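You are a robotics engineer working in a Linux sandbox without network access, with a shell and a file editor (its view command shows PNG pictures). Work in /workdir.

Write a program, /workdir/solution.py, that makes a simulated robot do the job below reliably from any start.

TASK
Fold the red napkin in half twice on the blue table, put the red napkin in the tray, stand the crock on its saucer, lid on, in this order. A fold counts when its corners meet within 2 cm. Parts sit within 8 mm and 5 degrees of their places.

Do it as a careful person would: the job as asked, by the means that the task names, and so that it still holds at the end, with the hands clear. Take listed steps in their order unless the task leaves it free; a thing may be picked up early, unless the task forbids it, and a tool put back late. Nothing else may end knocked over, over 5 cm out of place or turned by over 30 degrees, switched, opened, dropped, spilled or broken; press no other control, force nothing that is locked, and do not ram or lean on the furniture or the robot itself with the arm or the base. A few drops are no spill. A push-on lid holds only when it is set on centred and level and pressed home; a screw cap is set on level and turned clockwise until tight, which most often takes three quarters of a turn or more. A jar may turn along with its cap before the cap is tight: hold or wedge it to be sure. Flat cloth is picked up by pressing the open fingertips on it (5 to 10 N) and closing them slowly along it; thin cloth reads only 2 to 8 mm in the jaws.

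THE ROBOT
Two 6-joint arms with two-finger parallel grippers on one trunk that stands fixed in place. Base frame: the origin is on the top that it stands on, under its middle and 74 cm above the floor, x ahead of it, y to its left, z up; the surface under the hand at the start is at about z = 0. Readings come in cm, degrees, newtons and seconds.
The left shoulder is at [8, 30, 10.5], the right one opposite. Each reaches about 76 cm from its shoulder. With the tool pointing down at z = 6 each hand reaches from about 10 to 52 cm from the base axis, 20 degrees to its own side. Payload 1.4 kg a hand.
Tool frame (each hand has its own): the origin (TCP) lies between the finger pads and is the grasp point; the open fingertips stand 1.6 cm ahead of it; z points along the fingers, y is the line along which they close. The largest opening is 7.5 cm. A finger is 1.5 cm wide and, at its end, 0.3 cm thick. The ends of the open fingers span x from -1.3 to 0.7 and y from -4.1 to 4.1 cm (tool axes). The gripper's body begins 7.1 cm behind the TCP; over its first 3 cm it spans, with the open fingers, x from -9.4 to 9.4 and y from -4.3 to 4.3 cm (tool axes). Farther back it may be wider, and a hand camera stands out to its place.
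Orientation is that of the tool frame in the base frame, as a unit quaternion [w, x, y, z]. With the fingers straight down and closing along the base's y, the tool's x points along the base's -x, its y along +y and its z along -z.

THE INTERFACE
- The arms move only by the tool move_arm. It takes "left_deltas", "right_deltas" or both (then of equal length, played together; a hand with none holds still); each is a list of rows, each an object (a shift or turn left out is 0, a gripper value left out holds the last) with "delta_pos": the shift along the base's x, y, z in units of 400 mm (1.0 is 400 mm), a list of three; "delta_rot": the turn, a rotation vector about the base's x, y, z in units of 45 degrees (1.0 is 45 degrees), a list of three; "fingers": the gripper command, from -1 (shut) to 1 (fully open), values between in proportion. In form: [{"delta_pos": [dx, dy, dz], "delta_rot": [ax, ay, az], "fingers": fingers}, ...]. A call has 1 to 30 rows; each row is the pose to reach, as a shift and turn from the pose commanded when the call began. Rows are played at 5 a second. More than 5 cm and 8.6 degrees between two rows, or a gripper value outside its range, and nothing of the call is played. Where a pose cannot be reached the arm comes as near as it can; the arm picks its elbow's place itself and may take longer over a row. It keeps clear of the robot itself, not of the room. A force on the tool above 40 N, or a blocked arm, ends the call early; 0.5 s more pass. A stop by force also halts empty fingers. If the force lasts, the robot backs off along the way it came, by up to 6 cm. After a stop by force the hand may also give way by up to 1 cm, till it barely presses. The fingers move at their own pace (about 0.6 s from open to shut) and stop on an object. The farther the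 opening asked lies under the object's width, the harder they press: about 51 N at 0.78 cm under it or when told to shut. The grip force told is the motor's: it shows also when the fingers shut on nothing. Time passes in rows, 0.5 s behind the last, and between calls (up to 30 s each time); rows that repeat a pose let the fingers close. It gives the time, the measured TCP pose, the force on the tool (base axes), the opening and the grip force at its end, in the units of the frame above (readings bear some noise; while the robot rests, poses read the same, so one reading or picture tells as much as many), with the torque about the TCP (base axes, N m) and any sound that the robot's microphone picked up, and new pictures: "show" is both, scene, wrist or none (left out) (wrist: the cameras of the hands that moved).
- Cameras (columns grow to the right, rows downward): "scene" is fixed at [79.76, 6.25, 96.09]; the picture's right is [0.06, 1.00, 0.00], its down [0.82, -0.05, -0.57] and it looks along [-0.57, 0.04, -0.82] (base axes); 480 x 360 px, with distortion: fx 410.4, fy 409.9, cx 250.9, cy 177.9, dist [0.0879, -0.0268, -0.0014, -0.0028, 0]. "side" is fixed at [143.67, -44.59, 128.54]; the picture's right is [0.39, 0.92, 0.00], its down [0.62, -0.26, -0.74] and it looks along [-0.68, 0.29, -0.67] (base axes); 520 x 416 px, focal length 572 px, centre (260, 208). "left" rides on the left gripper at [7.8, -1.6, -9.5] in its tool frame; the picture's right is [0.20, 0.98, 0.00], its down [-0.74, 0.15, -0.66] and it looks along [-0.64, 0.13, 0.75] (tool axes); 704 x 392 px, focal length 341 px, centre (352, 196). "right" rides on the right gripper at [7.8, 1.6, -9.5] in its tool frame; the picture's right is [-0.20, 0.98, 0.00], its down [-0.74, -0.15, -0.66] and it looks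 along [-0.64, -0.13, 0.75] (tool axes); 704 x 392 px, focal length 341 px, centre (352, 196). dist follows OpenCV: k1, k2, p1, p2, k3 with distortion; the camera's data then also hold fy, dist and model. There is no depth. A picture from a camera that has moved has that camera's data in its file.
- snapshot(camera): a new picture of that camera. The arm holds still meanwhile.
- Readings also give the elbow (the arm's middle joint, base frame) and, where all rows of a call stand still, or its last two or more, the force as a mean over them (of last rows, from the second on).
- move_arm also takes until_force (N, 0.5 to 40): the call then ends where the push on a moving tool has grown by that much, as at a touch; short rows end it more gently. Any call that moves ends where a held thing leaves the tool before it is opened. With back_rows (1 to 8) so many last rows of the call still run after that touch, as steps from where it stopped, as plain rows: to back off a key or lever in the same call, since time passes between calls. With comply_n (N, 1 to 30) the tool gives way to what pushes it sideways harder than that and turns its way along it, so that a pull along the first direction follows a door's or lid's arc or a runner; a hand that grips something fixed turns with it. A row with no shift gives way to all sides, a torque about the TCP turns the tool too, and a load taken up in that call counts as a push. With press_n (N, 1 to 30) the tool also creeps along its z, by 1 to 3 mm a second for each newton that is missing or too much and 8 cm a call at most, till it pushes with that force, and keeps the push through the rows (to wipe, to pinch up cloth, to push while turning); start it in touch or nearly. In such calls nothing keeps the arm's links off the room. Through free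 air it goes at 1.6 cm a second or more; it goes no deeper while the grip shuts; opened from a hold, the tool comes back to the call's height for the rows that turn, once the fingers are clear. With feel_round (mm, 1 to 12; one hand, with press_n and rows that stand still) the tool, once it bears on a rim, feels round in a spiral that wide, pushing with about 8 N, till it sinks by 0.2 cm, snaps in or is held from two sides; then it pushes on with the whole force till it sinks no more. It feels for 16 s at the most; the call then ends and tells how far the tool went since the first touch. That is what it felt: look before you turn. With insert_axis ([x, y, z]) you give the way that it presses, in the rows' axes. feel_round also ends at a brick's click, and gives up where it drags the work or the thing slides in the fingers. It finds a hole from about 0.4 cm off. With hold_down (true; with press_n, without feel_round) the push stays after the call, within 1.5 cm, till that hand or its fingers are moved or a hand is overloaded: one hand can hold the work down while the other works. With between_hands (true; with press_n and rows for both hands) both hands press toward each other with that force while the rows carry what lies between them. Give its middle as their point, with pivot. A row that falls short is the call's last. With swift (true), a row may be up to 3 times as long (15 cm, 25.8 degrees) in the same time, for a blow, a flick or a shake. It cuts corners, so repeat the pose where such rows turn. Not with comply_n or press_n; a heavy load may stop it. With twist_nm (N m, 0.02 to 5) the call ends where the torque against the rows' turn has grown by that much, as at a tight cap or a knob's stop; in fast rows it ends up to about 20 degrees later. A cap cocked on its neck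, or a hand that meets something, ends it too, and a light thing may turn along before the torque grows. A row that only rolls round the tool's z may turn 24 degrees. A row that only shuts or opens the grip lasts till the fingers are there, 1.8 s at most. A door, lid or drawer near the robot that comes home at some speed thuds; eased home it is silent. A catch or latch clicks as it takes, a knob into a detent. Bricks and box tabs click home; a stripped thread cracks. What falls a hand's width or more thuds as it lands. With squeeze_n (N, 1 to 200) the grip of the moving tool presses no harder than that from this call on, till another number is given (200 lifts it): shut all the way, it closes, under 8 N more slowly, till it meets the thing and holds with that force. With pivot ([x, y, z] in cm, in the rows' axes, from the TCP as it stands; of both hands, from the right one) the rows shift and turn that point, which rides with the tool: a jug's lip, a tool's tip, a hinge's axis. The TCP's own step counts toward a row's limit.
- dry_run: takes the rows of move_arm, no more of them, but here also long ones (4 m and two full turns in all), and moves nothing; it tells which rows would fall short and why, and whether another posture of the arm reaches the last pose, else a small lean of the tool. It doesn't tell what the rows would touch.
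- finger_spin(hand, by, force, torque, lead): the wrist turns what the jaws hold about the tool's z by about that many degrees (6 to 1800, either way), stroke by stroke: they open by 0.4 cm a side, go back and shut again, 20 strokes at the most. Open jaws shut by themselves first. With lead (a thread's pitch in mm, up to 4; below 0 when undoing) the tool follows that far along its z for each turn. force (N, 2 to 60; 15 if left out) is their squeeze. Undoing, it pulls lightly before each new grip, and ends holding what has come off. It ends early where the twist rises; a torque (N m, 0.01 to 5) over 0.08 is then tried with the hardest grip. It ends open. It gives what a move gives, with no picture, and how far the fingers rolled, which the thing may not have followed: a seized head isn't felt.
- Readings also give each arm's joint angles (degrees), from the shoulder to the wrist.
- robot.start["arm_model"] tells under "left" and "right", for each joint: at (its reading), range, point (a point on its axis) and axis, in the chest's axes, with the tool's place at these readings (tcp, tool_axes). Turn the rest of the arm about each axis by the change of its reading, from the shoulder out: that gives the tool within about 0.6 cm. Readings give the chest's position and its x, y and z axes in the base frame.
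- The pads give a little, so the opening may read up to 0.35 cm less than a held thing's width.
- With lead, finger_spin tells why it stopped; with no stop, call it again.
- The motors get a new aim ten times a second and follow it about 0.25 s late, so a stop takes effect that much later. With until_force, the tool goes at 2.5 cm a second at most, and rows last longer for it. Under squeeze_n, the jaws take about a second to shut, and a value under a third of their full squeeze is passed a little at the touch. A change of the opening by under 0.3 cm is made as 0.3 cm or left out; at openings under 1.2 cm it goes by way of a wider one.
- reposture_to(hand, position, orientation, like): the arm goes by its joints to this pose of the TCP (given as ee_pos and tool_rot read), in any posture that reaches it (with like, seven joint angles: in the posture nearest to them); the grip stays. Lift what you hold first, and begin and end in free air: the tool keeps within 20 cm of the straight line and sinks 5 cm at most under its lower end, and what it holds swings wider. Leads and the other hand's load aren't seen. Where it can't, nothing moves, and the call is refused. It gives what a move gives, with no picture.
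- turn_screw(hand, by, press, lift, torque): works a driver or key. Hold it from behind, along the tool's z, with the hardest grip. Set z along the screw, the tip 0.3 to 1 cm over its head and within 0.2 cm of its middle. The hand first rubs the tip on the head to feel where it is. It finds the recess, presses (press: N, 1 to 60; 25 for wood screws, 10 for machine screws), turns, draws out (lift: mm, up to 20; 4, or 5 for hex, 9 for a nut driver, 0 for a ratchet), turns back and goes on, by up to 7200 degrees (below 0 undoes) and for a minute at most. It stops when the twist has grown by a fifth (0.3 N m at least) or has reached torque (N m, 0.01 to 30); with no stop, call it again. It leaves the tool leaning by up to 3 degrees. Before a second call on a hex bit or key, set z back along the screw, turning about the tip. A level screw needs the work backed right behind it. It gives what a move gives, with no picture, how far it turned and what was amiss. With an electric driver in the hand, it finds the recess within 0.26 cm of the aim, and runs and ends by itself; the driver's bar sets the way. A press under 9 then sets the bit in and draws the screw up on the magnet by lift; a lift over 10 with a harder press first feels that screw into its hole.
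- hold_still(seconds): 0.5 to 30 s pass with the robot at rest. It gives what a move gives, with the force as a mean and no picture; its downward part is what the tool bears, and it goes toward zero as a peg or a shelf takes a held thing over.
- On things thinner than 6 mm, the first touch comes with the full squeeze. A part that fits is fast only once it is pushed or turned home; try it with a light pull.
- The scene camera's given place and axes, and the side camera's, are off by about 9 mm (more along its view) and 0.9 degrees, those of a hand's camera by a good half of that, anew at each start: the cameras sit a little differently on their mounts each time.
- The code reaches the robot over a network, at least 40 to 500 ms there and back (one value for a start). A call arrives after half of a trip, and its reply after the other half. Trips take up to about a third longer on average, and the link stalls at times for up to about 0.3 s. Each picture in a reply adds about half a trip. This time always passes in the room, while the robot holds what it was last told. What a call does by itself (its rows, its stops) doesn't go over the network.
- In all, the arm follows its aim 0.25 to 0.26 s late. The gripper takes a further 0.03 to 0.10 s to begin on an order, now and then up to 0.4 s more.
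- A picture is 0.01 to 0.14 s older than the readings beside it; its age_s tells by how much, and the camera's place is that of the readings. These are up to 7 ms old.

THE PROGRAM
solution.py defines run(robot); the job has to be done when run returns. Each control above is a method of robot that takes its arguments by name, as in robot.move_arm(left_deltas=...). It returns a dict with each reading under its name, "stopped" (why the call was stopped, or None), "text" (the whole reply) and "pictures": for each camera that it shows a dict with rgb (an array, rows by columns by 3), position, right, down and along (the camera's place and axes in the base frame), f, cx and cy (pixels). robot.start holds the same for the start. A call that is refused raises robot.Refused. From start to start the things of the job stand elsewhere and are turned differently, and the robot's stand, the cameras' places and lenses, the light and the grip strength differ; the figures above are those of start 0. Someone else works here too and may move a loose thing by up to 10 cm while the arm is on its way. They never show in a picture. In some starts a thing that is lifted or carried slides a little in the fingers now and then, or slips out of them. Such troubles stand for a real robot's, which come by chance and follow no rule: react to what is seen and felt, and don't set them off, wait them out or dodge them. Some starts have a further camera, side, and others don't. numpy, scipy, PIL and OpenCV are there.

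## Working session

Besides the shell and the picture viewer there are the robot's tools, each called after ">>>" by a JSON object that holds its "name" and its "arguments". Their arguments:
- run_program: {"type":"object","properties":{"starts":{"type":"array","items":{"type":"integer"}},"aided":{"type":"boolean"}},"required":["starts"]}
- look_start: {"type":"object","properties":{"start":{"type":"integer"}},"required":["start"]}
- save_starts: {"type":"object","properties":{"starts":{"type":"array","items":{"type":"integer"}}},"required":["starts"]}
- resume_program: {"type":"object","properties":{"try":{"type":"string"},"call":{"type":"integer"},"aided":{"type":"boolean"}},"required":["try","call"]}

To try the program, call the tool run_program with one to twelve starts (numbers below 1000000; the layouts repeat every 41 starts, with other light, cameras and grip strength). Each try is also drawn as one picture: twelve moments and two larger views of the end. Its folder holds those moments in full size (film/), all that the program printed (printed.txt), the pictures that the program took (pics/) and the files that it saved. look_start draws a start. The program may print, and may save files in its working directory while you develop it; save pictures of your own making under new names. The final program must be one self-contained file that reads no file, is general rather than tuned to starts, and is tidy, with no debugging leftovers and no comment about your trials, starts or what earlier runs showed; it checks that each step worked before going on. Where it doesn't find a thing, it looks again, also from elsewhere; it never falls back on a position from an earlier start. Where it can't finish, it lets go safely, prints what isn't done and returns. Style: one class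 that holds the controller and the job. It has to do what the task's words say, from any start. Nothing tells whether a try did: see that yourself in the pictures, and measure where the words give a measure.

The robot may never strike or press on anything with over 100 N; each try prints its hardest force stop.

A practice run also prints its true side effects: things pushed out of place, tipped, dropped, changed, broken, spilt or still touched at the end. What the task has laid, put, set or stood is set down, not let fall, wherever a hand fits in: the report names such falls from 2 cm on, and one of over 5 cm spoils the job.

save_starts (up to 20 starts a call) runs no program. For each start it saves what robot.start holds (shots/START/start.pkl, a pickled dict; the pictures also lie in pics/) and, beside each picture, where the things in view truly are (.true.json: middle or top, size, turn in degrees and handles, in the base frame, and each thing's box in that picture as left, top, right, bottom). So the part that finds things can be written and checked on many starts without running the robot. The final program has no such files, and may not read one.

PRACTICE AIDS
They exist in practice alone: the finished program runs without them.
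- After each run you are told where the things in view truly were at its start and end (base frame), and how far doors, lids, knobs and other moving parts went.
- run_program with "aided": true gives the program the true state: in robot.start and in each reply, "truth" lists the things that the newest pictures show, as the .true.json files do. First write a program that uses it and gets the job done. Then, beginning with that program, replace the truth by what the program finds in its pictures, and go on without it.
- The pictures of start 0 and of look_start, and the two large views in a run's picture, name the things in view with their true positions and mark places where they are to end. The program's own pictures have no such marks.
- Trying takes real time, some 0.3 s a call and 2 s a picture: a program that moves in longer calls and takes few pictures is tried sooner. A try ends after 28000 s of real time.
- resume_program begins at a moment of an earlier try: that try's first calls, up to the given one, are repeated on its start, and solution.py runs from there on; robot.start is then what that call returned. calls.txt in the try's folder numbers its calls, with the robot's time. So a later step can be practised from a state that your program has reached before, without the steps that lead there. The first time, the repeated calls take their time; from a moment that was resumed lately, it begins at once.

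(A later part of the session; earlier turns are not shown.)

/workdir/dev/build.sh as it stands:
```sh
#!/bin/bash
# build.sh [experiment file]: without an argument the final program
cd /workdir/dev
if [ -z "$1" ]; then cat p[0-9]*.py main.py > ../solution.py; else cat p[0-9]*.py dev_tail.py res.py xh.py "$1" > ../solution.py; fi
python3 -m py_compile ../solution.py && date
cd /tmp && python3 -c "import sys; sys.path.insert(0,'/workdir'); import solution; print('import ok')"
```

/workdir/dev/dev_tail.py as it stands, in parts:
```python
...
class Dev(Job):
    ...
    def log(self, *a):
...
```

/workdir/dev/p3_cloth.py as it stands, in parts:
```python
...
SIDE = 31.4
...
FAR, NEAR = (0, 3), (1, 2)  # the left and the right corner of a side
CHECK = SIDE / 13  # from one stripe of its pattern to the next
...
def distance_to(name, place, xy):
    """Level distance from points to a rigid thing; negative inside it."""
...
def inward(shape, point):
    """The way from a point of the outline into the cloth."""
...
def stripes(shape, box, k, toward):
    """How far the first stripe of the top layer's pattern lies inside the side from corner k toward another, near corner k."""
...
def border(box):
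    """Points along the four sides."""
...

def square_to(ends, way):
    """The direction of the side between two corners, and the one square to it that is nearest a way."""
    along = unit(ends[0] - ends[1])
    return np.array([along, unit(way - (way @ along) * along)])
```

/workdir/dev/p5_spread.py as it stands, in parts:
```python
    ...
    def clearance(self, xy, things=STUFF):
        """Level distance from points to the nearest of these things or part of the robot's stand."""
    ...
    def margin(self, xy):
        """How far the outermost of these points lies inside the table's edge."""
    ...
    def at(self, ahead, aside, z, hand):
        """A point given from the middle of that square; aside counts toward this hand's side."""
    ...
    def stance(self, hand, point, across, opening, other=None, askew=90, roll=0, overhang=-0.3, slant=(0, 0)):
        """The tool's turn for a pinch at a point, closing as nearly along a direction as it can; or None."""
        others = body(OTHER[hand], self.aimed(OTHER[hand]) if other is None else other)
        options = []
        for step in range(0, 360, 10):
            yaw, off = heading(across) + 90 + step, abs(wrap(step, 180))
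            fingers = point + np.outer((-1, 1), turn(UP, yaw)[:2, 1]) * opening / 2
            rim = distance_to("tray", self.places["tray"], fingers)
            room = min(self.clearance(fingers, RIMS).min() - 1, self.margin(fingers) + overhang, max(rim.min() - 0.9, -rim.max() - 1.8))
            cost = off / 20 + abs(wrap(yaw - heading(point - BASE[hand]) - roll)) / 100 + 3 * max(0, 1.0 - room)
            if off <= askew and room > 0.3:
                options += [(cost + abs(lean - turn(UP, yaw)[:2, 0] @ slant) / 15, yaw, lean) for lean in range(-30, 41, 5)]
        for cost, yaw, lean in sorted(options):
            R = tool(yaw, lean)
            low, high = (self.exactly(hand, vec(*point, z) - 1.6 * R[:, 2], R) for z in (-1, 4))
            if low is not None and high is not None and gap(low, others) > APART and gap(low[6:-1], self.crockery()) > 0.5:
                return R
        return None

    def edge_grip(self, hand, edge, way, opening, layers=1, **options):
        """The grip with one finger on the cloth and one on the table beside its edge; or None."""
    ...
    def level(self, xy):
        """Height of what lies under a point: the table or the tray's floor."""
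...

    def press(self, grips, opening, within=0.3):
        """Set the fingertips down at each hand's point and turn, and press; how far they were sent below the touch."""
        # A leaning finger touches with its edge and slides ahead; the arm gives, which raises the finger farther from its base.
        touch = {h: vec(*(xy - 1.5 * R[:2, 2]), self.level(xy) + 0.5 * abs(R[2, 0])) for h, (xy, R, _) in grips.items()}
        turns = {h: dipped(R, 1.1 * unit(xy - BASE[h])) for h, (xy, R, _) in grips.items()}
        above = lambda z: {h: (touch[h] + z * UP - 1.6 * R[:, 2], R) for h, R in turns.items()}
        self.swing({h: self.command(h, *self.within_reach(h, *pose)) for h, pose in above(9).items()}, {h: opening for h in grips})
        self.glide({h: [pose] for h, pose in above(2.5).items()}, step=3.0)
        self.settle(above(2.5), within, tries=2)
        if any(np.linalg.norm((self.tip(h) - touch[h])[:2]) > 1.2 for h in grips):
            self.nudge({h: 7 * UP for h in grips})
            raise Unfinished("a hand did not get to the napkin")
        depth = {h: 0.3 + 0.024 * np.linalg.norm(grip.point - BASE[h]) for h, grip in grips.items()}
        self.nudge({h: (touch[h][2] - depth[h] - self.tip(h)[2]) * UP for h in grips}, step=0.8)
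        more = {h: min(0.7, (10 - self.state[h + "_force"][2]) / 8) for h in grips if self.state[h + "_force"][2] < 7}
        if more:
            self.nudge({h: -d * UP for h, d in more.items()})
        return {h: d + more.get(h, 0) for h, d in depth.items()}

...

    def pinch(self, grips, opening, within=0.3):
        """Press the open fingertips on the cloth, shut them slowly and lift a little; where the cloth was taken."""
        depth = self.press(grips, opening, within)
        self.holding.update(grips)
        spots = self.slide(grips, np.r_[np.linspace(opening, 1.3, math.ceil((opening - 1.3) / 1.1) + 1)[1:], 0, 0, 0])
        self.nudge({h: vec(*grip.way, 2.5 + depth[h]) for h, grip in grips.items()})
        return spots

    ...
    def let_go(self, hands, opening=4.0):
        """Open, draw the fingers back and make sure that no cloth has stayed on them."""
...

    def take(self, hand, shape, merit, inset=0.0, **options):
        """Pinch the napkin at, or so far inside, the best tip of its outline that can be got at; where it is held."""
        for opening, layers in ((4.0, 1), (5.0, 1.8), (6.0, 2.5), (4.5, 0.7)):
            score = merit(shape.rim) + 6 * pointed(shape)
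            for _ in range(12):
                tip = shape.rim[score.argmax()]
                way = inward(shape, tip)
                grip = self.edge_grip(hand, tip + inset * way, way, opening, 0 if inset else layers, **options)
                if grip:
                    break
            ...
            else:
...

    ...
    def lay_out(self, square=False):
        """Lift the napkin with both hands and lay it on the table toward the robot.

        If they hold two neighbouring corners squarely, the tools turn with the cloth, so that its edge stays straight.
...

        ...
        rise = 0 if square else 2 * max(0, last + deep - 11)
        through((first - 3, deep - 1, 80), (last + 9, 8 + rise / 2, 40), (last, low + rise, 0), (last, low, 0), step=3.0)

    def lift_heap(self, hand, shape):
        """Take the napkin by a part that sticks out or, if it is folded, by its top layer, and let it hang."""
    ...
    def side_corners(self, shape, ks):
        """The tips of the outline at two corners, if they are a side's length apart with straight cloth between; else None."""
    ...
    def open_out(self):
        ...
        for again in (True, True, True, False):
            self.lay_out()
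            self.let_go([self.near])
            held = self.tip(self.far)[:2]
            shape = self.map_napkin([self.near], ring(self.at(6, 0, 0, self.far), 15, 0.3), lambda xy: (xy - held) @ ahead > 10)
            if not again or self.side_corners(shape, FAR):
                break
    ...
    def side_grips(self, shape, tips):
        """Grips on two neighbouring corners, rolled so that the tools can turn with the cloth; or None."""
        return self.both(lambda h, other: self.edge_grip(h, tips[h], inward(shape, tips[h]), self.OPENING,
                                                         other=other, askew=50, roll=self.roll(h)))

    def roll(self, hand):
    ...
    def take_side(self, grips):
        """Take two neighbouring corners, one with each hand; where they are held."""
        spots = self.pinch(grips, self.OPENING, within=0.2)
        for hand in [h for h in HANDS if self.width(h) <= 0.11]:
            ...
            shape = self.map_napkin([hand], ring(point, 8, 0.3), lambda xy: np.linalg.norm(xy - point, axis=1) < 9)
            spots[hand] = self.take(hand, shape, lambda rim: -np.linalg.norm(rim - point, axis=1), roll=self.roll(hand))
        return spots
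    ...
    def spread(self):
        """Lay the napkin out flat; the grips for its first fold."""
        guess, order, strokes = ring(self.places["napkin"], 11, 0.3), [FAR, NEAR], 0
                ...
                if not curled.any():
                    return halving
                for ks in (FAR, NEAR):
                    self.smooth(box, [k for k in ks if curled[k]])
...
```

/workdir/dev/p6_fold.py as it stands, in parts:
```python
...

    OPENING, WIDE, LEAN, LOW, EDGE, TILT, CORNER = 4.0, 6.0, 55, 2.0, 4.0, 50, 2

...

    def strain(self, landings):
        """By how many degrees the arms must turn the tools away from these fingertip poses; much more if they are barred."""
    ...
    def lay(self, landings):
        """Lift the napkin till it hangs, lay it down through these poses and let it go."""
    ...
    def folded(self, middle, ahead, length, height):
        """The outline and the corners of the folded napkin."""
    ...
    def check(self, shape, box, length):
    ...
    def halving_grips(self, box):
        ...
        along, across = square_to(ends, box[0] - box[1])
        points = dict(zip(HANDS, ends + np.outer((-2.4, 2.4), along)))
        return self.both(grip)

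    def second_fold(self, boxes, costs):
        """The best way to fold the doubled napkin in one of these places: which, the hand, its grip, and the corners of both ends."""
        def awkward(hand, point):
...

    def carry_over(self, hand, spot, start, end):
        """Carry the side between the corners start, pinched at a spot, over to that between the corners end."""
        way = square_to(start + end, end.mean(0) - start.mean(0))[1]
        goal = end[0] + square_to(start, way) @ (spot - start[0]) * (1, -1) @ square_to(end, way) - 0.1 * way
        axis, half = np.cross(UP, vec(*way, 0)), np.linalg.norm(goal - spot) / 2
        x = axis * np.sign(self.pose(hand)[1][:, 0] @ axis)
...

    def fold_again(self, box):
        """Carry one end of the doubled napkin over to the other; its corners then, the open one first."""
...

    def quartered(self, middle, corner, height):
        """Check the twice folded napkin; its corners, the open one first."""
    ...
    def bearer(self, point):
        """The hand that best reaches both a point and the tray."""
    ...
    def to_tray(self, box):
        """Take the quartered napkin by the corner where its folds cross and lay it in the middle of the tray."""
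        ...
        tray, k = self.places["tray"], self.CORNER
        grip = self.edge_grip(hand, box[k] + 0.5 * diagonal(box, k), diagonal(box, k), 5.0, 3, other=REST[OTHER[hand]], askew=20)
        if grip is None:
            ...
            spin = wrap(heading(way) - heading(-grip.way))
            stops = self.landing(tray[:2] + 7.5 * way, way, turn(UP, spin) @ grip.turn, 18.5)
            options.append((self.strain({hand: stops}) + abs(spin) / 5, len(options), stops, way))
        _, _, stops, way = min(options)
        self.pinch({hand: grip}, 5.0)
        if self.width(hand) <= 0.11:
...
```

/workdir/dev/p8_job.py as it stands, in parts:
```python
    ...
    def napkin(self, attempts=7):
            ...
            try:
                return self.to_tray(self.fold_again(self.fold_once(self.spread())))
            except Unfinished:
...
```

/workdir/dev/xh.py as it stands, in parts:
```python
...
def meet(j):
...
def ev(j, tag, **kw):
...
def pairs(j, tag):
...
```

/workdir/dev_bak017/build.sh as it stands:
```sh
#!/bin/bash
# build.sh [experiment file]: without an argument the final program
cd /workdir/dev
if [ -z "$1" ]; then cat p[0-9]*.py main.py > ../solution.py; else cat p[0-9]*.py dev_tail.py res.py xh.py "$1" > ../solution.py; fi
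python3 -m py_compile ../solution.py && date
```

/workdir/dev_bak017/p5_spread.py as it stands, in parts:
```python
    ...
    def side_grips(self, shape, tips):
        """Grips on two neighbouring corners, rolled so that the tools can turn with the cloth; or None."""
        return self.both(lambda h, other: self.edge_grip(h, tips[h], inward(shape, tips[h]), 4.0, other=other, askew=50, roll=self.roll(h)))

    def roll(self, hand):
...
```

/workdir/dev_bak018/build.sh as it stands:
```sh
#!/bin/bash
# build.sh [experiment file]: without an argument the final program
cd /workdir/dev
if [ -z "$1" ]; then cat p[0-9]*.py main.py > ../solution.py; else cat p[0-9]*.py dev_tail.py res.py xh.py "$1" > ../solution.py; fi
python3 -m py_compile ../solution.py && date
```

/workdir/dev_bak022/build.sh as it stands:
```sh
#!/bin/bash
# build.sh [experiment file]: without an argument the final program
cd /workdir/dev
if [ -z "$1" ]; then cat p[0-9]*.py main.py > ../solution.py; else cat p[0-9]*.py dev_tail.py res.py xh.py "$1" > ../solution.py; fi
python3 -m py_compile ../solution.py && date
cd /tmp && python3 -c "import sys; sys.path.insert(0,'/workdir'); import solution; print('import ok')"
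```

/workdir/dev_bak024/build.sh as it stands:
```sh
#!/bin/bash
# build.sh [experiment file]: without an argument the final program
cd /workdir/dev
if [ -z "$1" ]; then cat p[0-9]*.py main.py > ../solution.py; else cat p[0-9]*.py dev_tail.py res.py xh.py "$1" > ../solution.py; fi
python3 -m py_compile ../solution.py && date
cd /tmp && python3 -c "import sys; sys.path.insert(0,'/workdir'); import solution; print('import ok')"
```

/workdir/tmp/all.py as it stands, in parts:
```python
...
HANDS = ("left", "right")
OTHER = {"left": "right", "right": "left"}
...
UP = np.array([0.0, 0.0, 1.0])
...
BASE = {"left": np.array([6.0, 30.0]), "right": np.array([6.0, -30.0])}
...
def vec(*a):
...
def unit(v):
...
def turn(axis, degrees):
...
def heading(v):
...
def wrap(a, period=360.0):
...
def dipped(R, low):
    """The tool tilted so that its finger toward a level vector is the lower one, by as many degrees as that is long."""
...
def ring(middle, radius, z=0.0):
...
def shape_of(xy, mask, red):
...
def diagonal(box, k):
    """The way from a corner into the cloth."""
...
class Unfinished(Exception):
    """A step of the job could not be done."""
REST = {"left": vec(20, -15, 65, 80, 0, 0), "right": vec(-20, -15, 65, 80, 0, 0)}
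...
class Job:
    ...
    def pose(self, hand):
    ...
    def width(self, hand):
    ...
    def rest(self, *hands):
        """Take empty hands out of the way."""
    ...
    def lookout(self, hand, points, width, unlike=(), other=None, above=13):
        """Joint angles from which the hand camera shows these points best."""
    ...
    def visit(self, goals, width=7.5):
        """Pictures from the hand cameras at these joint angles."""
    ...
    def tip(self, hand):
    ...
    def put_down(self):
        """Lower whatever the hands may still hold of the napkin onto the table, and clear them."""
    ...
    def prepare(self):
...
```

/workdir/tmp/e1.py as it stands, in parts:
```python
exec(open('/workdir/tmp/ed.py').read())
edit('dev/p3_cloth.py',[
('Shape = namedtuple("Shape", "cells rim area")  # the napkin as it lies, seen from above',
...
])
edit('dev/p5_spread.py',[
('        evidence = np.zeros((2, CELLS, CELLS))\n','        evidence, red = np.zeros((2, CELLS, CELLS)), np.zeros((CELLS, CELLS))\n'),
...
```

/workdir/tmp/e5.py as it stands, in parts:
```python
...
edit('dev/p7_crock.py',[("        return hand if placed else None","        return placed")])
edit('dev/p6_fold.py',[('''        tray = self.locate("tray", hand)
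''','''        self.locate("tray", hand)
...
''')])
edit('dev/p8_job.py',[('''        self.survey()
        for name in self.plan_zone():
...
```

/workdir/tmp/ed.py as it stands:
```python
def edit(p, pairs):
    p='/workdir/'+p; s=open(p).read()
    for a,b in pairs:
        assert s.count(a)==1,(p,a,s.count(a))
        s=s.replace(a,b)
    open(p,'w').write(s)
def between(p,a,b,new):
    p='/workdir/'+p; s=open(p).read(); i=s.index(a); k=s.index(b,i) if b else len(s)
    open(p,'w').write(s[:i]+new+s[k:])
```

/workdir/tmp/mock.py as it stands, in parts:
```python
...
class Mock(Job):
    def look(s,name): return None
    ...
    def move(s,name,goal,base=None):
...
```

View /workdir/tmp/m.png

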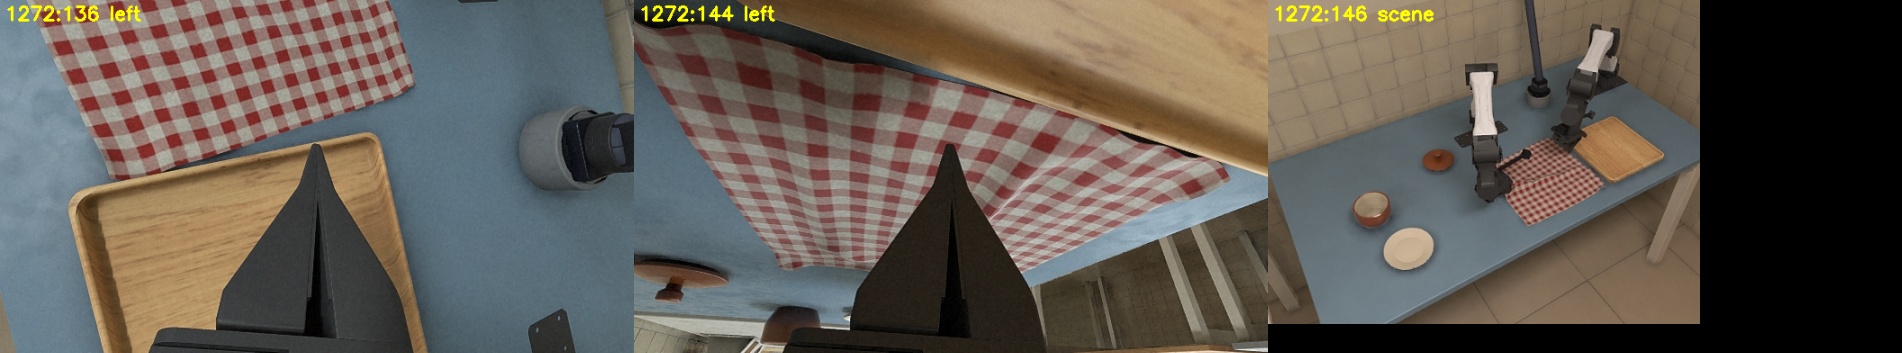

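```bash
cd /workdir; cat > tmp/e2.py <<'EOF'
exec(open('/workdir/tmp/ed.py').read())
edit('dev/p5_spread.py',[
('''            rim = distance_to("tray", self.places["tray"], fingers)
''','''            rim = distance_to("tray", self.places["tray"], np.vstack([fingers, fingers + 1.2 * turn(UP, yaw)[:2, 0]]))
'''),
('    def press(self, grips, opening, within=0.3):','    def press(self, grips, opening, within=0.3, firmer=0.0):'),
('dipped(R, 1.1 * unit(xy - BASE[h]))','dipped(R, (1.1 + 2 * firmer) * unit(xy - BASE[h]))'),
('depth = {h: 0.3 + 0.024','depth = {h: 0.3 + firmer + 0.024'),
('    def pinch(self, grips, opening, within=0.3):','    def pinch(self, grips, opening, **options):'),
('depth = self.press(grips, opening, within)','depth = self.press(grips, opening, **options)'),
('''    def take(self, hand, shape, merit, inset=0.0, **options):
        """Pinch the napkin at, or so far inside, the best tip of its outline that can be got at; where it is held."""
        for opening, layers in ((4.0, 1), (5.0, 1.8), (6.0, 2.5), (4.5, 0.7)):''',
'''    def take(self, hand, shape, merit, inset=0.0, missed=0, **options):
        """Pinch the napkin at, or so far inside, the best tip of its outline that can be got at; where it is held."""
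        for opening, layers in ((4.0, 1), (5.0, 1.8), (6.0, 2.5), (4.5, 0.7), (7.0, 2.0))[missed:]:'''),
('axis=1), roll=self.roll(hand))','axis=1), missed=1, roll=self.roll(hand))'),
('''        """Lift the napkin with both hands and lay it on the table toward the robot.
''','''        """Lift the napkin with both hands and lay it on the table toward the robot; how far apart they hold it.
'''),
('''(last, low, 0), step=3.0)
''','''(last, low, 0), step=3.0)
        return span
'''),
('''            self.lay_out()
            self.let_go([self.near])''','''            span = self.lay_out()
            self.let_go([self.near])'''),
('if not again or self.side_corners(shape, FAR):','if not again or (span < SIDE + 3 or shape.area > 700) and self.side_corners(shape, FAR):'),
('inward(shape, tips[h]), self.OPENING,\n                                                         other=other,','inward(shape, tips[h]), 4.0, other=other,\n                                                        '),
('self.pinch(grips, self.OPENING, within=0.2)','self.pinch(grips, 4.0, within=0.2)'),
('"""Lay the napkin out flat; the grips for its first fold."""','"""Lay the napkin out flat; its outline, its corners and the grips for its first fold."""'),
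('                    return halving\n','                    return shape, box, halving\n'),
])
between('dev/p6_fold.py','    OPENING, WIDE','    def strain','''    WIDE, LEAN, LOW, EDGE, TILT, CORNER, FIRMER = 6.5, 55, 2.0, 6.5, 50, 2, 0.55

    def landing(self, end, way, R, length):
        """Fingertip poses, leaning more and more from the turn R, that sweep a length of hanging cloth along a way to an end."""
        way, end = vec(*way, 0), vec(*end, self.level(end))
        stops = ((length + 7, length + 1.5, 0), (0.6 * length, length - 3.5, 0.5), (length / 4, 0.38 * length, 0.9), (0, self.LOW, 1))
        return [(end - back * way + z * UP, turn(np.cross(UP, way), share * self.LEAN) @ R) for back, z, share in stops]

''')
between('dev/p6_fold.py','    def second_fold','    def carry_over','''    def awkward(self, hand, points):
        return np.maximum(0, np.abs(np.linalg.norm(points - BASE[hand], axis=-1) - 35) - 8).sum()

    def end_grip(self, start, end):
        """The hand and the grip with which the side between the corners start is carried to the corners end; or None."""
        way, middles = square_to(start, end[0] - start[0])[1], np.mean([start, end], axis=1)
        for hand in sorted(HANDS, key=lambda h: self.awkward(h, middles)):
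            rested = REST[OTHER[hand]]
            grip = self.edge_grip(hand, middles[0], way, self.EDGE, 2, other=rested, askew=10)
            if grip and self.stance(hand, middles[1] - 5 * way, way, 3.0, rested, askew=10) is not None:
                return hand, grip
        return None

    def best_place(self, boxes, costs):
        """Which of these places suits the doubled napkin best for its second fold, from either end if that can be."""
        def cost(n):
            room = min(self.clearance(border(boxes[n])).min(), self.margin(boxes[n]) + 1)
            crossing, middles = boxes[n][list(NEAR)].mean(0), ends_of(boxes[n]).mean(1)
            reach = min(self.awkward(h, middles) for h in HANDS) + self.awkward(self.bearer(crossing), crossing)
            return costs[n] + 3 * max(0, 3.5 - room) + 9 * max(0, 0.5 - room) + reach
        for enough in (all, any):
            for n in sorted(range(len(boxes)), key=cost)[:14]:
                if costs[n] < 100 and enough(self.end_grip(*ends_of(boxes[n])[::step]) for step in (1, -1)):
                    return n
        raise Unfinished("there is no place within reach for the doubled napkin")

    def fold_once(self, flat, square, grips):
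        """Lift the flat napkin by its middle line, so that its halves hang together, and lay it down.

        Its corners then, and how far the lower layer stands out at the left and the right end.
        """
        line, ahead = grips["left"].point - grips["right"].point, self.axes[:2, 0]
        span, spin = np.linalg.norm(line) + 0.6, turn(UP, heading(self.axes[:, 1]) - heading(line))
        places = [(u, v) for u in range(-13, 3, 3) for v in range(-6, 7, 3)]
        boxes = [np.array([self.at(u + a, v + b * SIDE / 2, 0, "left")[:2] for a, b in ((13, 1), (-2.7, 1), (-2.7, -1), (13, -1))])
                 for u, v in places]
        landings = [{h: self.landing(self.at(u, v + side * span / 2, 0, "left")[:2], -ahead, spin @ grips[h].turn, 13)
                     for h, side in zip(HANDS, (1, -1))} for u, v in places]
        n = self.best_place(boxes, [self.strain(stops) / 5 for stops in landings])
        self.pinch(grips, self.WIDE, within=0.15, firmer=self.FIRMER)
        if min(map(self.width, HANDS)) <= 0.11:
            raise Unfinished("the napkin could not be pinched")
        self.lay(landings[n])
        shape, box = self.folded(boxes[n].mean(0), ahead, SIDE, 0.6)
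        self.check(shape, box, SIDE)
        return box, [(stripes(shape, box, *ks) - stripes(flat, square, *ks) + 0.6) % CHECK - 0.6 for ks in ((0, 1), (3, 2))]

''')
between('dev/p6_fold.py','    def fold_again','    def quartered','''    def fold_again(self, box, proud):
        """Carry one end of the doubled napkin over to the other; its corners then, the open one first.

        The lower layer has the longer way round the new fold, so the end at which it stands out is carried.
        """
        for _ in range(3):
            for step in (1, -1) if proud[0] > proud[1] else (-1, 1):
                start, end = ends_of(box)[::step]
                found = self.end_grip(start, end)
                if found:
                    break
            else:
                raise Unfinished("the doubled napkin is out of reach")
            hand, grip = found
            self.rest(OTHER[hand])
            spot = self.pinch({hand: grip}, self.EDGE, within=0.15)[hand][:2]
            if 0.25 < self.width(hand) < 0.6:
                self.carry_over(hand, spot, start, end)
                return self.quartered(end.mean(0) - SIDE / 4 * grip.way, end[0], 1.0)
            self.let_go([hand])
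            box = self.folded(box.mean(0), box[0] - box[1], SIDE, 0.6)[1]
        raise Unfinished("the doubled napkin could not be pinched")

''')
edit('dev/p6_fold.py',[
('''        goal = end[0] + square_to(start, way) @ (spot - start[0]) * (1, -1) @ square_to(end, way) - 0.1 * way
''','''        goal = end[0] + (square_to(start, way) @ (spot - start[0]) * (1, -1) + (0.4, 0.15)) @ square_to(end, way)
'''),
('ends + np.outer((-2.4, 2.4), along)','ends + np.outer((-2.4, 2.4), along) + 0.25 * across'),
])
edit('dev/p3_cloth.py',[('def square_to(ends, way):','''def ends_of(box):
    """The left and the right side's corners, the far one first."""
    return box[[0, 1, 3, 2]].reshape(2, 2, 2)


def square_to(ends, way):''')])
edit('dev/p8_job.py',[('self.to_tray(self.fold_again(self.fold_once(self.spread())))','self.to_tray(self.fold_again(*self.fold_once(*self.spread())))')])
EOF
python3 tmp/e2.py; cat tmp/mock.py | head -80; cat tmp/mockall.sh
```

```text
"""Kinematic dry run of the whole job on the layouts' true places."""
exec(open('/workdir/tmp/rep.py').read())
import traceback, time
def fake_places(j,s):
    T=things(s)
    for n in RIMS: j.places[n]=vec(*T[NAMES[n]]['centre'][:2],0)
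    j.places['tray']=vec(*T['tray']['centre'][:2],T['tray']['yaw'],-0.5)
    j.places['napkin']=vec(*T['red napkin']['centre'][:2],0)
    t=([v for k,v in T.items() if 'table' in k]+[dict(top=[T['tray']['centre'][0]-18.5,T['tray']['centre'][1]-35],yaw=90)])[0]; xy=plane(MAP_ORIGIN,MAP_STEP,MAP_SHAPE,0)[...,:2]
    c=t.get('centre') or t.get('top'); loc=np.abs((xy-c[:2])@turn(UP,t['yaw'])[:2,:2]); j.top=((loc[...,0]<69.5)&(loc[...,1]<37)).astype(np.uint8); j.inside=cv2.distanceTransform(j.top, cv2.DIST_L2, 3) * MAP_STEP - 1
class MockRobot:
    class Refused(Exception): pass
    def __init__(s):
        st=pickle.load(open('/workdir/shots/0/start.pkl','rb')); s.start={k:v for k,v in st.items() if k!='pictures'}; s.st=dict(s.start); s.notes=[]; s.stage=''; s.t=0; s.thick=0.2
    def reposture_to(s,**kw): return s.st
    def move_arm(s,swift=False,**kw):
        st=dict(s.st,stopped=None,text=''); n=0; tracks={}
        for h in HANDS:
            p0,R0=vec(*s.st[h+'_ee_pos']),from_quat(s.st[h+'_tool_rot']); rows=kw.get(h+'_deltas'); tracks[h]=[joints(h,p0,R0)]
            if not rows: continue
            pp,RR=p0,R0; n=len(rows); tracks[h]=[]
            for r in rows:
                p=p0+40*vec(*r['delta_pos']); R=Rotation.from_rotvec(45*vec(*r['delta_rot']),degrees=True).as_matrix()@R0
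                k=3 if swift else 1
                if np.linalg.norm(p-pp)>5*k or np.linalg.norm(rotvec(R@RR.T))>8.6*k: s.notes.append((s.stage,'ROW',h,np.linalg.norm(p-pp).round(1),np.linalg.norm(rotvec(R@RR.T)).round(1)))
                assert -1<=r['fingers']<=1
                pp,RR=p,R; q=joints(h,p,R); tracks[h].append(q)
                if slack(q)<-1: s.notes.append((s.stage,'limit',h,np.round(q).tolist()))
                if gap(body(h,q)[7:],np.vstack([body(h,q)[:2],[*BASE[h],4,5]]))<-0.3 or gap(body(h,q)[2:],POLE)<3: s.notes.append((s.stage,'self',h))
            st[h+'_ee_pos']=p.tolist(); st[h+'_tool_rot']=to_quat(R); w=(r['fingers']+1)*3.75
            st[h+'_width']=w if w>0 else (s.st[h+'_width'] if s.st[h+'_width']<0.1 or s.st[h+'_width']==s.thick else (s.thick if p[2]<3.5 or s.thick>0.41 and p[2]<12 else 0))
        g=min(gap(body('left',tracks['left'][min(i,len(tracks['left'])-1)]),body('right',tracks['right'][min(i,len(tracks['right'])-1)])) for i in range(n))
        if g<3: s.notes.append((s.stage,'gap',round(g,1)))
        if g<3 and os.environ.get('V'):
            for i in range(n):
                q=[tracks[h][min(i,len(tracks[h])-1)] for h in HANDS]; a,b=body('left',q[0]),body('right',q[1]); D=np.linalg.norm(a[:,None,:3]-b[None,:,:3],axis=2)-a[:,None,3]-b[None,:,3]
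                if D.min()==g: print(s.stage,i,n,round(g,1),np.unravel_index(D.argmin(),D.shape),a[-1,:3].round(),b[-1,:3].round(),np.round(q[0]),np.round(q[1]))
        s.t+=0.2*n+0.9; s.st=st; return st
def poly(P):
    P=np.array(P)[:,:2]; pts=plane(P.mean(0)-40,CELL,(CELLS,CELLS),0)[...,:2]; m=np.zeros((CELLS,CELLS),np.uint8)
    cv2.fillPoly(m,[np.round((P-pts[0,0])/CELL).astype(np.int32)[:,::-1]],1); return shape_of(pts,m)
class Mock(Job):
    def look(s,name): return None
    def command(s,hand,p,R):
        try: return super().command(hand,p,R)
        except Unfinished:
            raise Unfinished(f"reach {hand} {p} r {np.linalg.norm(p[:2]-BASE[hand]):.0f} az {heading(p[:2]-BASE[hand]):.0f} y {R[:,1]} z {R[:,2]}")
    def survey(s): s.swing(REST)
    def locate(s,name,hand):
        s.visit({hand:s.lookout(hand,outline(name,s.places[name])[::4],0.0)},0.0); return s.places[name]
    def rect(s,c,a,b,R=None):
        R=s.axes if R is None else R
        return [c+R@vec(u*a/2,v*b/2,0) for u,v in ((1,1),(-1,1),(-1,-1),(1,-1))]
    def map_napkin(s,hands,guess,matters=None,sharp=0):
        hand=min(hands,key=lambda h: np.linalg.norm(guess.mean(0)[:2]-BASE[h])); s.visit({hand:s.lookout(hand,guess,0.0)},0.0)
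        F=s.far; k=s.script.pop(0)
        if k=='half' and guess[0,2]>0.9: k='quarter' if guess[0,2]<1.5 else 'tray'
        if k=='heap':
            if np.linalg.norm(s.places['napkin'][:2]-BASE[s.near])>57: s.script.insert(0,'heap'); P=ring(s.places['napkin'],8); s.places['napkin']=s.middle; return poly(P)
            return poly(ring(s.places['napkin'],8)*1+np.random.default_rng(0).normal(0,.3,(48,3)))
        if k=='drag': return poly([s.at(-4,-20,0,F),s.at(6,0,0,F),s.at(1,10,0,F),s.at(-8,0,0,F)])
        if k=='tri': return poly([s.at(-13,-18,0,F),s.at(8,0,0,F),s.at(-13,18,0,F)])
        if k=='near': return poly(s.rect(s.at(-1,0,0,F),24,31))
        if k=='messy': return poly(s.rect(s.at(-1,0,0,F),28,31))
        if k=='skew': return poly(s.rect(s.at(1,0,0,F),28,28))
        if k=='flat': return poly(s.rect(s.middle,31,31))
        if k=='half': return poly(s.rect(guess.mean(0),15.4,31))
        if k=='quarter': return poly(s.rect(guess.mean(0),15.4,15.4))
        if k=='tray': return poly(s.rect(vec(*s.places['tray'][:2],0),15.4,15.4,turn(UP,s.places['tray'][2])))
    def stretch(s,middle,turns,span):
        span=36 if s.script[0]=='tri' else 29
        s.carry({h:[(middle+s.axes[:,1]*side*(span+2)/2,turns[h])] for h,side in zip(HANDS,(1,-1))}); return span
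    def watch(s,*a): return []
    def second_fold(s,boxes,costs):
        r=super().second_fold(boxes,costs)
        if len(boxes)>1: s.robot.notes.append(('land',round(costs[r[0]]),'room %.1f'%s.clearance(border(boxes[r[0]])).min(),r[1][0],r[3].mean(0).round().tolist(),r[4].mean(0).round().tolist()))
        s.robot.thick=0.2 if len(boxes)>1 else 0.4
        return r
    def move(s,name,goal,base=None):
        s.robot.thick={'crock':0.45,'lid':2.2}[name]; s.robot.notes.append((name,s.plan_move(name,s.places[name],goal)))
cd /workdir; (python3 tmp/mock.py $(seq 0 2 38) > tmp/ma.txt 2>&1 & sleep 1; python3 tmp/mock.py $(seq 1 2 39) > tmp/mb.txt 2>&1; wait); sort -n tmp/ma.txt tmp/mb.txt | sed 's/ lean / /g; s/  */ /g; s/, /,/g; s/crock (.*;//' | cut -c1-250
```

```bash
cd /workdir; sed -n 80,120p tmp/mock.py; cat > tmp/e3.py <<'EOF'
exec(open('/workdir/tmp/ed.py').read())
between('tmp/mock.py','    def second_fold','    def move(s,name','''    def best_place(s,boxes,costs):
        n=super().best_place(boxes,costs)
        s.robot.notes.append(('land',round(costs[n]),'room %.1f'%s.clearance(border(boxes[n])).min(),[(s.end_grip(*ends_of(boxes[n])[::k]) or '-')[0][0] for k in (1,-1)],boxes[n].mean(0).round().tolist()))
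        s.robot.thick=0.2
        return n
    def fold_again(s,*a):
        s.robot.thick=0.4; return super().fold_again(*a)
''')
edit('tmp/mock.py',[('return shape_of(pts,m)','return shape_of(pts,m,m*1.0)')])
EOF
python3 tmp/e3.py
```

```text
        s.robot.thick={'crock':0.45,'lid':2.2}[name]; s.robot.notes.append((name,s.plan_move(name,s.places[name],goal)))
        r=super().move(name,goal,base); s.robot.thick=0.2; return r
    def both(s,grip):
        r=super().both(grip)
        if r is None: s.robot.notes.append((s.robot.stage,'NOGRIP'))
        return r
    def leeway(s,poses):
        try: return super().leeway(poses)
        except Unfinished: raise Unfinished('leeway '+' '.join(f"{h} {p} x {R[:,0]} z {R[:,2]}" for h,p,R in poses if s.posture(h,p,R) is None))
    def smooth(s,box,ks):
        s.n=0; super().smooth(box,ks)
        if s.n<len(ks): s.robot.notes.append((s.robot.stage,'NOSTROKE',len(ks)-s.n))
    def stroke(s,grips): s.n+=len(grips); super().stroke(grips)
    def let_go(s,hands,opening=4.0):
        if opening==3.0: s.robot.notes.append((s.robot.stage[:6]+str(len(hands)),'lean',[round(math.degrees(math.acos(min(1,-s.pose(h)[1][2,2])))) for h in hands]))
        super().let_go(hands,opening)
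def staged(name):
    inner=getattr(Mock,name)
    def call(s,*a,**k):
        old,s.robot.stage=s.robot.stage,name
        r=inner(s,*a,**k); s.robot.stage=old; return r
    setattr(Mock,name,call)
for n in ('spread','open_out','draw_out','lay_out','fold_once','fold_again','to_tray','stack','make_way','map_napkin','locate','lift_heap','take','take_side','smooth','carry_over'): staged(n)
measure=lambda views,name,place: np.array(place)
if __name__=='__main__':
  for s in map(int,sys.argv[1:]):
    r=MockRobot(); j=Mock(r); t0=time.time()
    try: fake_places(j,s)
    except Exception as e: print(s,'no shot'); continue
    j.script=['heap','drag','tri','near','near','messy','flat',]+['half']*9; err=''; room=0
    try:
        j.prepare()
        sq=np.array([j.at(u,v,0,'left')[:2] for u in np.linspace(-15.6,15.6,17) for v in np.linspace(-15.6,15.6,17)]); room=j.clearance(sq).min()
        j.to_tray(j.fold_again(j.fold_once(j.spread()))); j.stack('crock','saucer',WELL); j.stack('lid','crock',SEAT); j.swing(REST)
    except Unfinished as e: err='UNFINISHED '+r.stage+' '+str(e)+' '+' < '.join(f.name for f in traceback.extract_tb(e.__traceback__)[::-1] if f.name!='call')
    notes=[]
    for n in r.notes:
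        if n[:2] not in [m[:2] for m in notes]: notes.append(n)
    print(s,j.middle[:2],round(heading(j.axes[:,0])),j.near[0],f'room {room:.1f} t {r.t:.0f} cpu {time.time()-t0:.0f}',err,' '.join(' '.join(map(str,n)).replace("'",'')+';' for n in notes),flush=True)
```

```bash
cd /workdir; sed -i 's/j.fold_again(j.fold_once(j.spread()))/j.fold_again(*j.fold_once(*j.spread()))/' tmp/mock.py; cat > dev/x16.py <<'EOF'


def shift(j, box, k):
    """Lift the quartered napkin by a corner and lay it down again on the table."""
    middle = box.mean(0)
    for hand in sorted(HANDS, key=lambda h: abs(np.linalg.norm(box[k] - BASE[h]) - 35)):
        grip = j.edge_grip(hand, box[k] + 0.5 * diagonal(box, k), diagonal(box, k), j.BIG, 3, other=REST[OTHER[hand]], askew=20)
        if grip:
            break
    else:
        j.log("no grip for shift")
        return box
    j.rest(OTHER[hand])
    middle = min((j.at(u, v, 0, "left")[:2] for u in (-6, -3, 0) for v in (-6, 0, 6)), key=lambda p: abs(np.linalg.norm(p - BASE[hand]) - 38))
    options, inset = [], 0.5 + 0.75 * j.BIG
    for way in (turn(UP, 45 * n)[:2, 0] for n in range(8)):
        spin = wrap(heading(way) - heading(-grip.way))
        stops = j.landing(middle + (11.2 - inset) * way, way, turn(UP, spin) @ grip.turn, 22.4 - inset)
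        options.append((j.strain({hand: stops}) + abs(spin) / 5, len(options), stops, way))
    cost, _, stops, way = min(options)
    j.pinch({hand: grip}, j.BIG)
    if j.width(hand) <= 0.11:
        j.let_go([hand])
        j.log("shift missed")
        return j.quartered(box.mean(0), box[0], 1.0)
    j.lay({hand: stops})
    return j.quartered(middle, middle + (11, 0, -11)[k] * way, 1.0)


def closeup(j, box, z):
    hand = min(HANDS, key=lambda h: abs(np.linalg.norm(box[0] - BASE[h]) - 38))
    j.rest(OTHER[hand])
    used = []
    for _ in range(2):
        used.append(j.lookout(hand, ring(box[0], 4, z), 0.0, used))
        j.visit({hand: used[-1]}, 0.0)
    ev(j, "closeup", box=box)


def experiment(j):
    k = int(os.getcwd().split("start")[-1]) // 41
    mapper, release, pinch, folded = j.map_napkin, j.release, j.pinch, j.folded

    def check(shape, box, length):
        try:
            Job.check(j, shape, box, length)
            j.log("NEAT yes", meet(j))
        except Unfinished:
            j.log("NEAT no", meet(j))
        ev(j, "check", box=box, length=length)
        pairs(j, "lies")

    def spy_map(*a, **kw):
        if j.state["time"] > LIMIT + 170 * j.folding:
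            raise TimeoutError()
        return mapper(*a, **kw)

    def spy_release(hands):
        j.look("scene")
        pairs(j, "held")
        ev(j, "release", tips={h: j.tip(h) for h in hands}, z={h: j.pose(h)[1][:, 2] for h in hands})
        j.log("lean", [round(math.degrees(math.acos(-j.pose(h)[1][2, 2]))) for h in hands])
        release(hands)

    def spy_pinch(grips, *a, **kw):
        if j.folding:
            ev(j, "pinch", grips={h: tuple(g) for h, g in grips.items()})
        r = pinch(grips, *a, **kw)
        if j.folding:
            for h in r:
                j.look(h)
            j.look("scene")
            pairs(j, "pinched")
            ev(j, "pinched", spots=r, w={h: j.width(h) for h in r}, tips={h: j.tip(h) for h in r})
        return r
    j.check, j.map_napkin, j.release, j.pinch, j.folding = check, spy_map, spy_release, spy_pinch, False
    j.prepare()
    while j.state["time"] < LIMIT:
        try:
            j.folding = False
            flat = j.spread()
            j.folding = True
            k += 1
            ev(j, "flat")
            box, proud = j.fold_once(*flat)
            j.log("FOLD1", meet(j), "proud", np.round(proud, 2))
            ev(j, "fold1", box=box, proud=proud)
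            if meet(j)[0] > 5:
                continue
            box = j.fold_again(box, proud)
            j.log("FOLD2", meet(j))
            ev(j, "fold2", box=box)
            if meet(j)[1] > 6:
                continue
            closeup(j, box, 1.0)
            for n in range(2):
                corner, j.BIG = ((2, 6.5), (0, 6.5), (2, 6.5))[k % 2 + n]
                box = shift(j, box, corner)
                j.log("SHIFT", corner, meet(j))
                ev(j, "shift", box=box, corner=corner)
                if meet(j)[1] > 6:
                    break
            else:
                j.CORNER = (2, 0)[k % 2]
                box = j.to_tray(box)
                j.log("TRAY", j.CORNER, meet(j), j.truth["red napkin"]["centre"], j.truth["tray"]["centre"])
                ev(j, "tray", box=box, corner=j.CORNER)
                closeup(j, box, 1.6)
                break
        except TimeoutError:
            break
        except Exception as e:
            j.log(repr(e) if isinstance(e, Unfinished) else traceback.format_exc()[-500:])
            j.put_down()
    j.put_down()


LIMIT = 290
EOF
cat > tmp/e4.py <<'EOF'
exec(open('/workdir/tmp/ed.py').read())
edit('dev/p6_fold.py',[('diagonal(box, k), 5.0, 3,','diagonal(box, k), 6.5, 3,'),('self.pinch({hand: grip}, 5.0)','self.pinch({hand: grip}, 6.5)'),
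('tray[:2] + 7.5 * way, way, turn(UP, spin) @ grip.turn, 18.5)','tray[:2] + 6 * way, way, turn(UP, spin) @ grip.turn, 17)')])
EOF
python3 tmp/e4.py; timeout 570 bash tmp/mockall.sh
```

```text
0 [37.5 11.5] 0 l room 3.7 t 276 cpu 5 spread2 [1,1]; land 9 room 4.9 [l,l] [36.0,12.0]; fold_o2 [35,57]; carry_1 [50]; to_tra1 [59]; 
1 [ 32.5 -27.5] 5 r room 3.6 t 281 cpu 6 open_out self left; spread2 [1,1]; land 14 room 3.6 [r,r] [40.0,-27.0]; fold_o2 [51,57]; carry_1 [47]; to_tra1 [59]; 
2 [32. 12.5] 0 l room 4.2 t 277 cpu 5 spread2 [12,1]; take_side self left; land 10 room 4.8 [l,l] [36.0,12.0]; fold_o2 [35,57]; carry_1 [34]; to_tra1 [58]; 
3 [33. 9.5] 0 l room 2.9 t 275 cpu 5 spread2 [1,1]; land 6 room 5.0 [l,l] [37.0,7.0]; fold_o2 [51,57]; carry_1 [50]; to_tra1 [54]; 
4 [33. 9.] -5 l room 1.8 t 278 cpu 5 spread2 [1,1]; land 6 room 4.2 [l,l] [34.0,6.0]; fold_o2 [44,57]; carry_1 [50]; to_tra1 [54]; 
5 [37. 13.5] 0 l room 4.1 t 271 cpu 5 spread2 [1,1]; land 11 room 8.5 [l,l] [35.0,14.0]; fold_o2 [31,57]; carry_1 [34]; to_tra1 [58]; 
6 [31. 30.] -5 l room 3.5 t 303 cpu 11 lid (left,-1,15,-40,-40); spread2 [1,5]; spread self right; land 16 room 0.4 [l,l] [38.0,26.0]; fold_o2 [57,40]; carry_1 [46]; to_tra1 [59]; 
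7 [38. 16.5] 0 l room 0.9 t 279 cpu 5 spread2 [1,1]; land 14 room -1.8 [l,l] [33.0,14.0]; fold_o2 [25,44]; carry_1 [33]; to_tra1 [58]; 
8 [ 31.5 -27.5] 5 r room 3.6 t 288 cpu 6 lay_out self left; spread2 [1,1]; land 16 room 3.6 [r,r] [39.0,-27.0]; fold_o2 [45,57]; carry_1 [47]; to_tra1 [59]; 
9 [37.5 0. ] 0 l room 4.0 t 283 cpu 5 spread2 [1,1]; land 4 room 5.7 [r,r] [33.0,-3.0]; fold_o2 [57,54]; carry_1 [26]; to_tra1 [59]; 
10 [ 33. -21.] 0 r room 3.4 t 276 cpu 5 spread2 [4,9]; land 11 room 3.3 [r,r] [40.0,-21.0]; fold_o2 [57,57]; carry_1 [41]; to_tra1 [59]; 
11 [38. 0.] 0 l room 3.5 t 282 cpu 5 spread2 [1,1]; land 1 room 3.5 [r,r] [30.0,-3.0]; fold_o2 [57,54]; fold_once self left; carry_1 [51]; to_tra1 [59]; 
12 [37.5 12. ] 0 l room 0.1 t 280 cpu 5 spread NOGRIP; spread2 [1,1]; land 10 room -3.0 [l,l] [33.0,9.0]; fold_o2 [30,47]; carry_1 [29]; to_tra1 [59]; 
13 [38.5 13.5] 0 l room 2.8 t 278 cpu 5 spread2 [1,1]; land 10 room 5.7 [l,l] [40.0,16.0]; fold_o2 [50,57]; carry_1 [50]; to_tra1 [59]; 
14 [32.5 21.5] 0 l room 3.8 t 307 cpu 8 lid (left,-1,0,0,0); spread2 [6,1]; land 10 room 6.3 [l,l] [40.0,18.0]; fold_o2 [57,57]; carry_1 [50]; to_tra1 [59]; 
15 [33.5 9. ] 0 l room 2.9 t 278 cpu 5 spread2 [1,1]; land 6 room 4.9 [l,l] [32.0,6.0]; fold_o2 [40,57]; carry_1 [50]; to_tra1 [54]; 
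16 [30. -1.] 0 r room 3.2 t 285 cpu 5 spread2 [1,1]; land 2 room 3.2 [r,r] [28.0,-1.0]; fold_o2 [57,49]; carry_1 [22]; to_tra1 [55]; 
17 [ 32.5 -15.5] 0 r room 3.9 t 342 cpu 9 
18 [ 35.5 -18.5] 0 r room 0.6 t 276 cpu 5 spread2 [1,1]; land 12 room 0.5 [-,r] [43.0,-18.0]; fold_o2 [57,57]; carry_1 [40]; to_tra1 [59]; 
19 [30.5 16. ] 0 l room 0.8 t 284 cpu 8 spread2 [15,3]; spread NOGRIP; land 11 room 0.7 [-,l] [38.0,16.0]; fold_o2 [40,57]; carry_1 [50]; to_tra1 [39]; 
20 [29.5 29. ] -5 l room 1.6 t 283 cpu 9 lay_out gap 2.5; lay_out self right; open_out self right; spread2 [1,1]; take_side self right; spread gap 3.0; land 42 room -4.1 [l,-] [36.0,22.0]; fold_o2 [57,39]; carry_1 [44]; to_tra1 [70]; 
21 [30. 1.] 0 l room 1.2 t 278 cpu 5 spread2 [1,1]; land 9 room 3.6 [r,r] [37.0,-2.0]; fold_o2 [57,57]; carry_1 [30]; to_tra1 [55]; 
22 [33. 9.] 0 l room 3.3 t 277 cpu 5 spread2 [1,1]; land 8 room 3.3 [l,l] [34.0,9.0]; fold_o2 [35,57]; carry_1 [50]; to_tra1 [54]; 
23 [35. 11.] 0 l room 1.4 t 272 cpu 5 spread2 [1,1]; land 7 room 4.3 [l,l] [36.0,8.0]; fold_o2 [47,57]; carry_1 [50]; to_tra1 [54]; 
24 [ 32.5 -21.5] 0 r room 3.9 t 277 cpu 5 spread2 [1,6]; land 11 room 3.8 [r,r] [40.0,-22.0]; fold_o2 [57,57]; carry_1 [41]; to_tra1 [59]; 
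25 [29. 7.5] 0 l room 2.7 t 289 cpu 6 spread2 [3,15]; spread gap 1.8; land 11 room 5.6 [l,l] [33.0,10.0]; fold_o2 [29,49]; carry_1 [31]; to_tra1 [58]; 
26 [37. 3.5] 0 l room 3.8 t 283 cpu 5 spread2 [1,1]; land 2 room 3.7 [l,l] [29.0,4.0]; fold_o2 [53,57]; fold_once self right; carry_1 [51]; to_tra1 [59]; 
27 [34. 9.5] 0 l room 2.4 t 281 cpu 5 spread2 [1,1]; land 6 room 5.8 [l,l] [32.0,7.0]; fold_o2 [40,57]; carry_1 [50]; to_tra1 [54]; 
28 [35.5 1. ] 0 l room 4.0 t 285 cpu 5 spread2 [1,1]; land 4 room 3.3 [l,l] [31.0,4.0]; fold_o2 [53,57]; carry_1 [25]; to_tra1 [59]; 
29 [33.5 -9. ] 0 r room 2.8 t 310 cpu 6 spread2 [1,1]; land 13 room 3.9 [r,r] [32.0,-9.0]; fold_o2 [38,29]; carry_1 [29]; to_tra1 [59]; 
30 [36.5 0. ] 0 l room 4.0 t 278 cpu 5 spread2 [1,1]; land 3 room 4.3 [l,l] [32.0,3.0]; fold_o2 [54,57]; carry_1 [51]; to_tra1 [59]; 
31 [ 32. -27.] 5 r room 3.0 t 284 cpu 6 lay_out self left; open_out self left; spread2 [1,1]; land 15 room 3.1 [r,r] [39.0,-26.0]; fold_o2 [47,57]; carry_1 [47]; to_tra1 [59]; 
32 [ 38. -18.5] 0 r room 0.5 t 322 cpu 6 spread2 [1,1]; land 39 room 0.5 [r,r] [36.0,-18.0]; fold_o2 [57,57]; carry_1 [38]; to_tra1 [54]; 
33 [33.5 10. ] 0 l room 2.4 t 282 cpu 5 spread2 [1,1]; land 10 room 0.4 [l,l] [32.0,7.0]; fold_o2 [35,43]; carry_1 [50]; to_tra1 [54]; 
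34 [39.5 -4.5] 0 r room 1.9 t 276 cpu 5 spread2 [1,1]; land 7 room 4.8 [r,r] [35.0,-8.0]; fold_o2 [57,42]; carry_1 [30]; to_tra1 [58]; 
35 [ 32.5 -21.5] 0 r room 3.8 t 278 cpu 5 spread2 [1,6]; land 11 room 3.7 [r,r] [40.0,-22.0]; fold_o2 [57,57]; carry_1 [41]; to_tra1 [59]; 
36 [33.5 8.5] 0 l room 2.7 t 277 cpu 5 spread2 [1,1]; land 8 room 3.8 [l,l] [35.0,8.0]; fold_o2 [38,57]; carry_1 [50]; to_tra1 [54]; 
37 [36.5 18. ] -5 l room 3.4 t 276 cpu 5 spread2 [1,1]; land 9 room 3.8 [l,l] [38.0,18.0]; fold_o2 [57,54]; carry_1 [50]; to_tra1 [59]; 
38 [30. 33.5] 0 l room 3.6 t 280 cpu 8 spread2 [1,10]; land 16 room 3.5 [l,l] [37.0,34.0]; fold_o2 [57,42]; carry_1 [45]; to_tra1 [59]; 
39 [39. 5.] 0 l room 2.3 t 285 cpu 5 spread2 [1,1]; land 7 room 4.3 [l,l] [40.0,2.0]; fold_o2 [57,57]; carry_1 [33]; to_tra1 [59]; 
```

```bash
cd /workdir; dev/build.sh x16.py; python3 tmp/undef.py; python3 -c "print([41*(32+i)+l for i,l in enumerate([2,4,8,11,15,17,21,23,27,28,30,34])])"
```

```text
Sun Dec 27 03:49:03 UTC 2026
import ok
attrs set()
unused ['__getattr__']
[1314, 1357, 1402, 1446, 1491, 1534, 1579, 1622, 1667, 1709, 1752, 1797]
```

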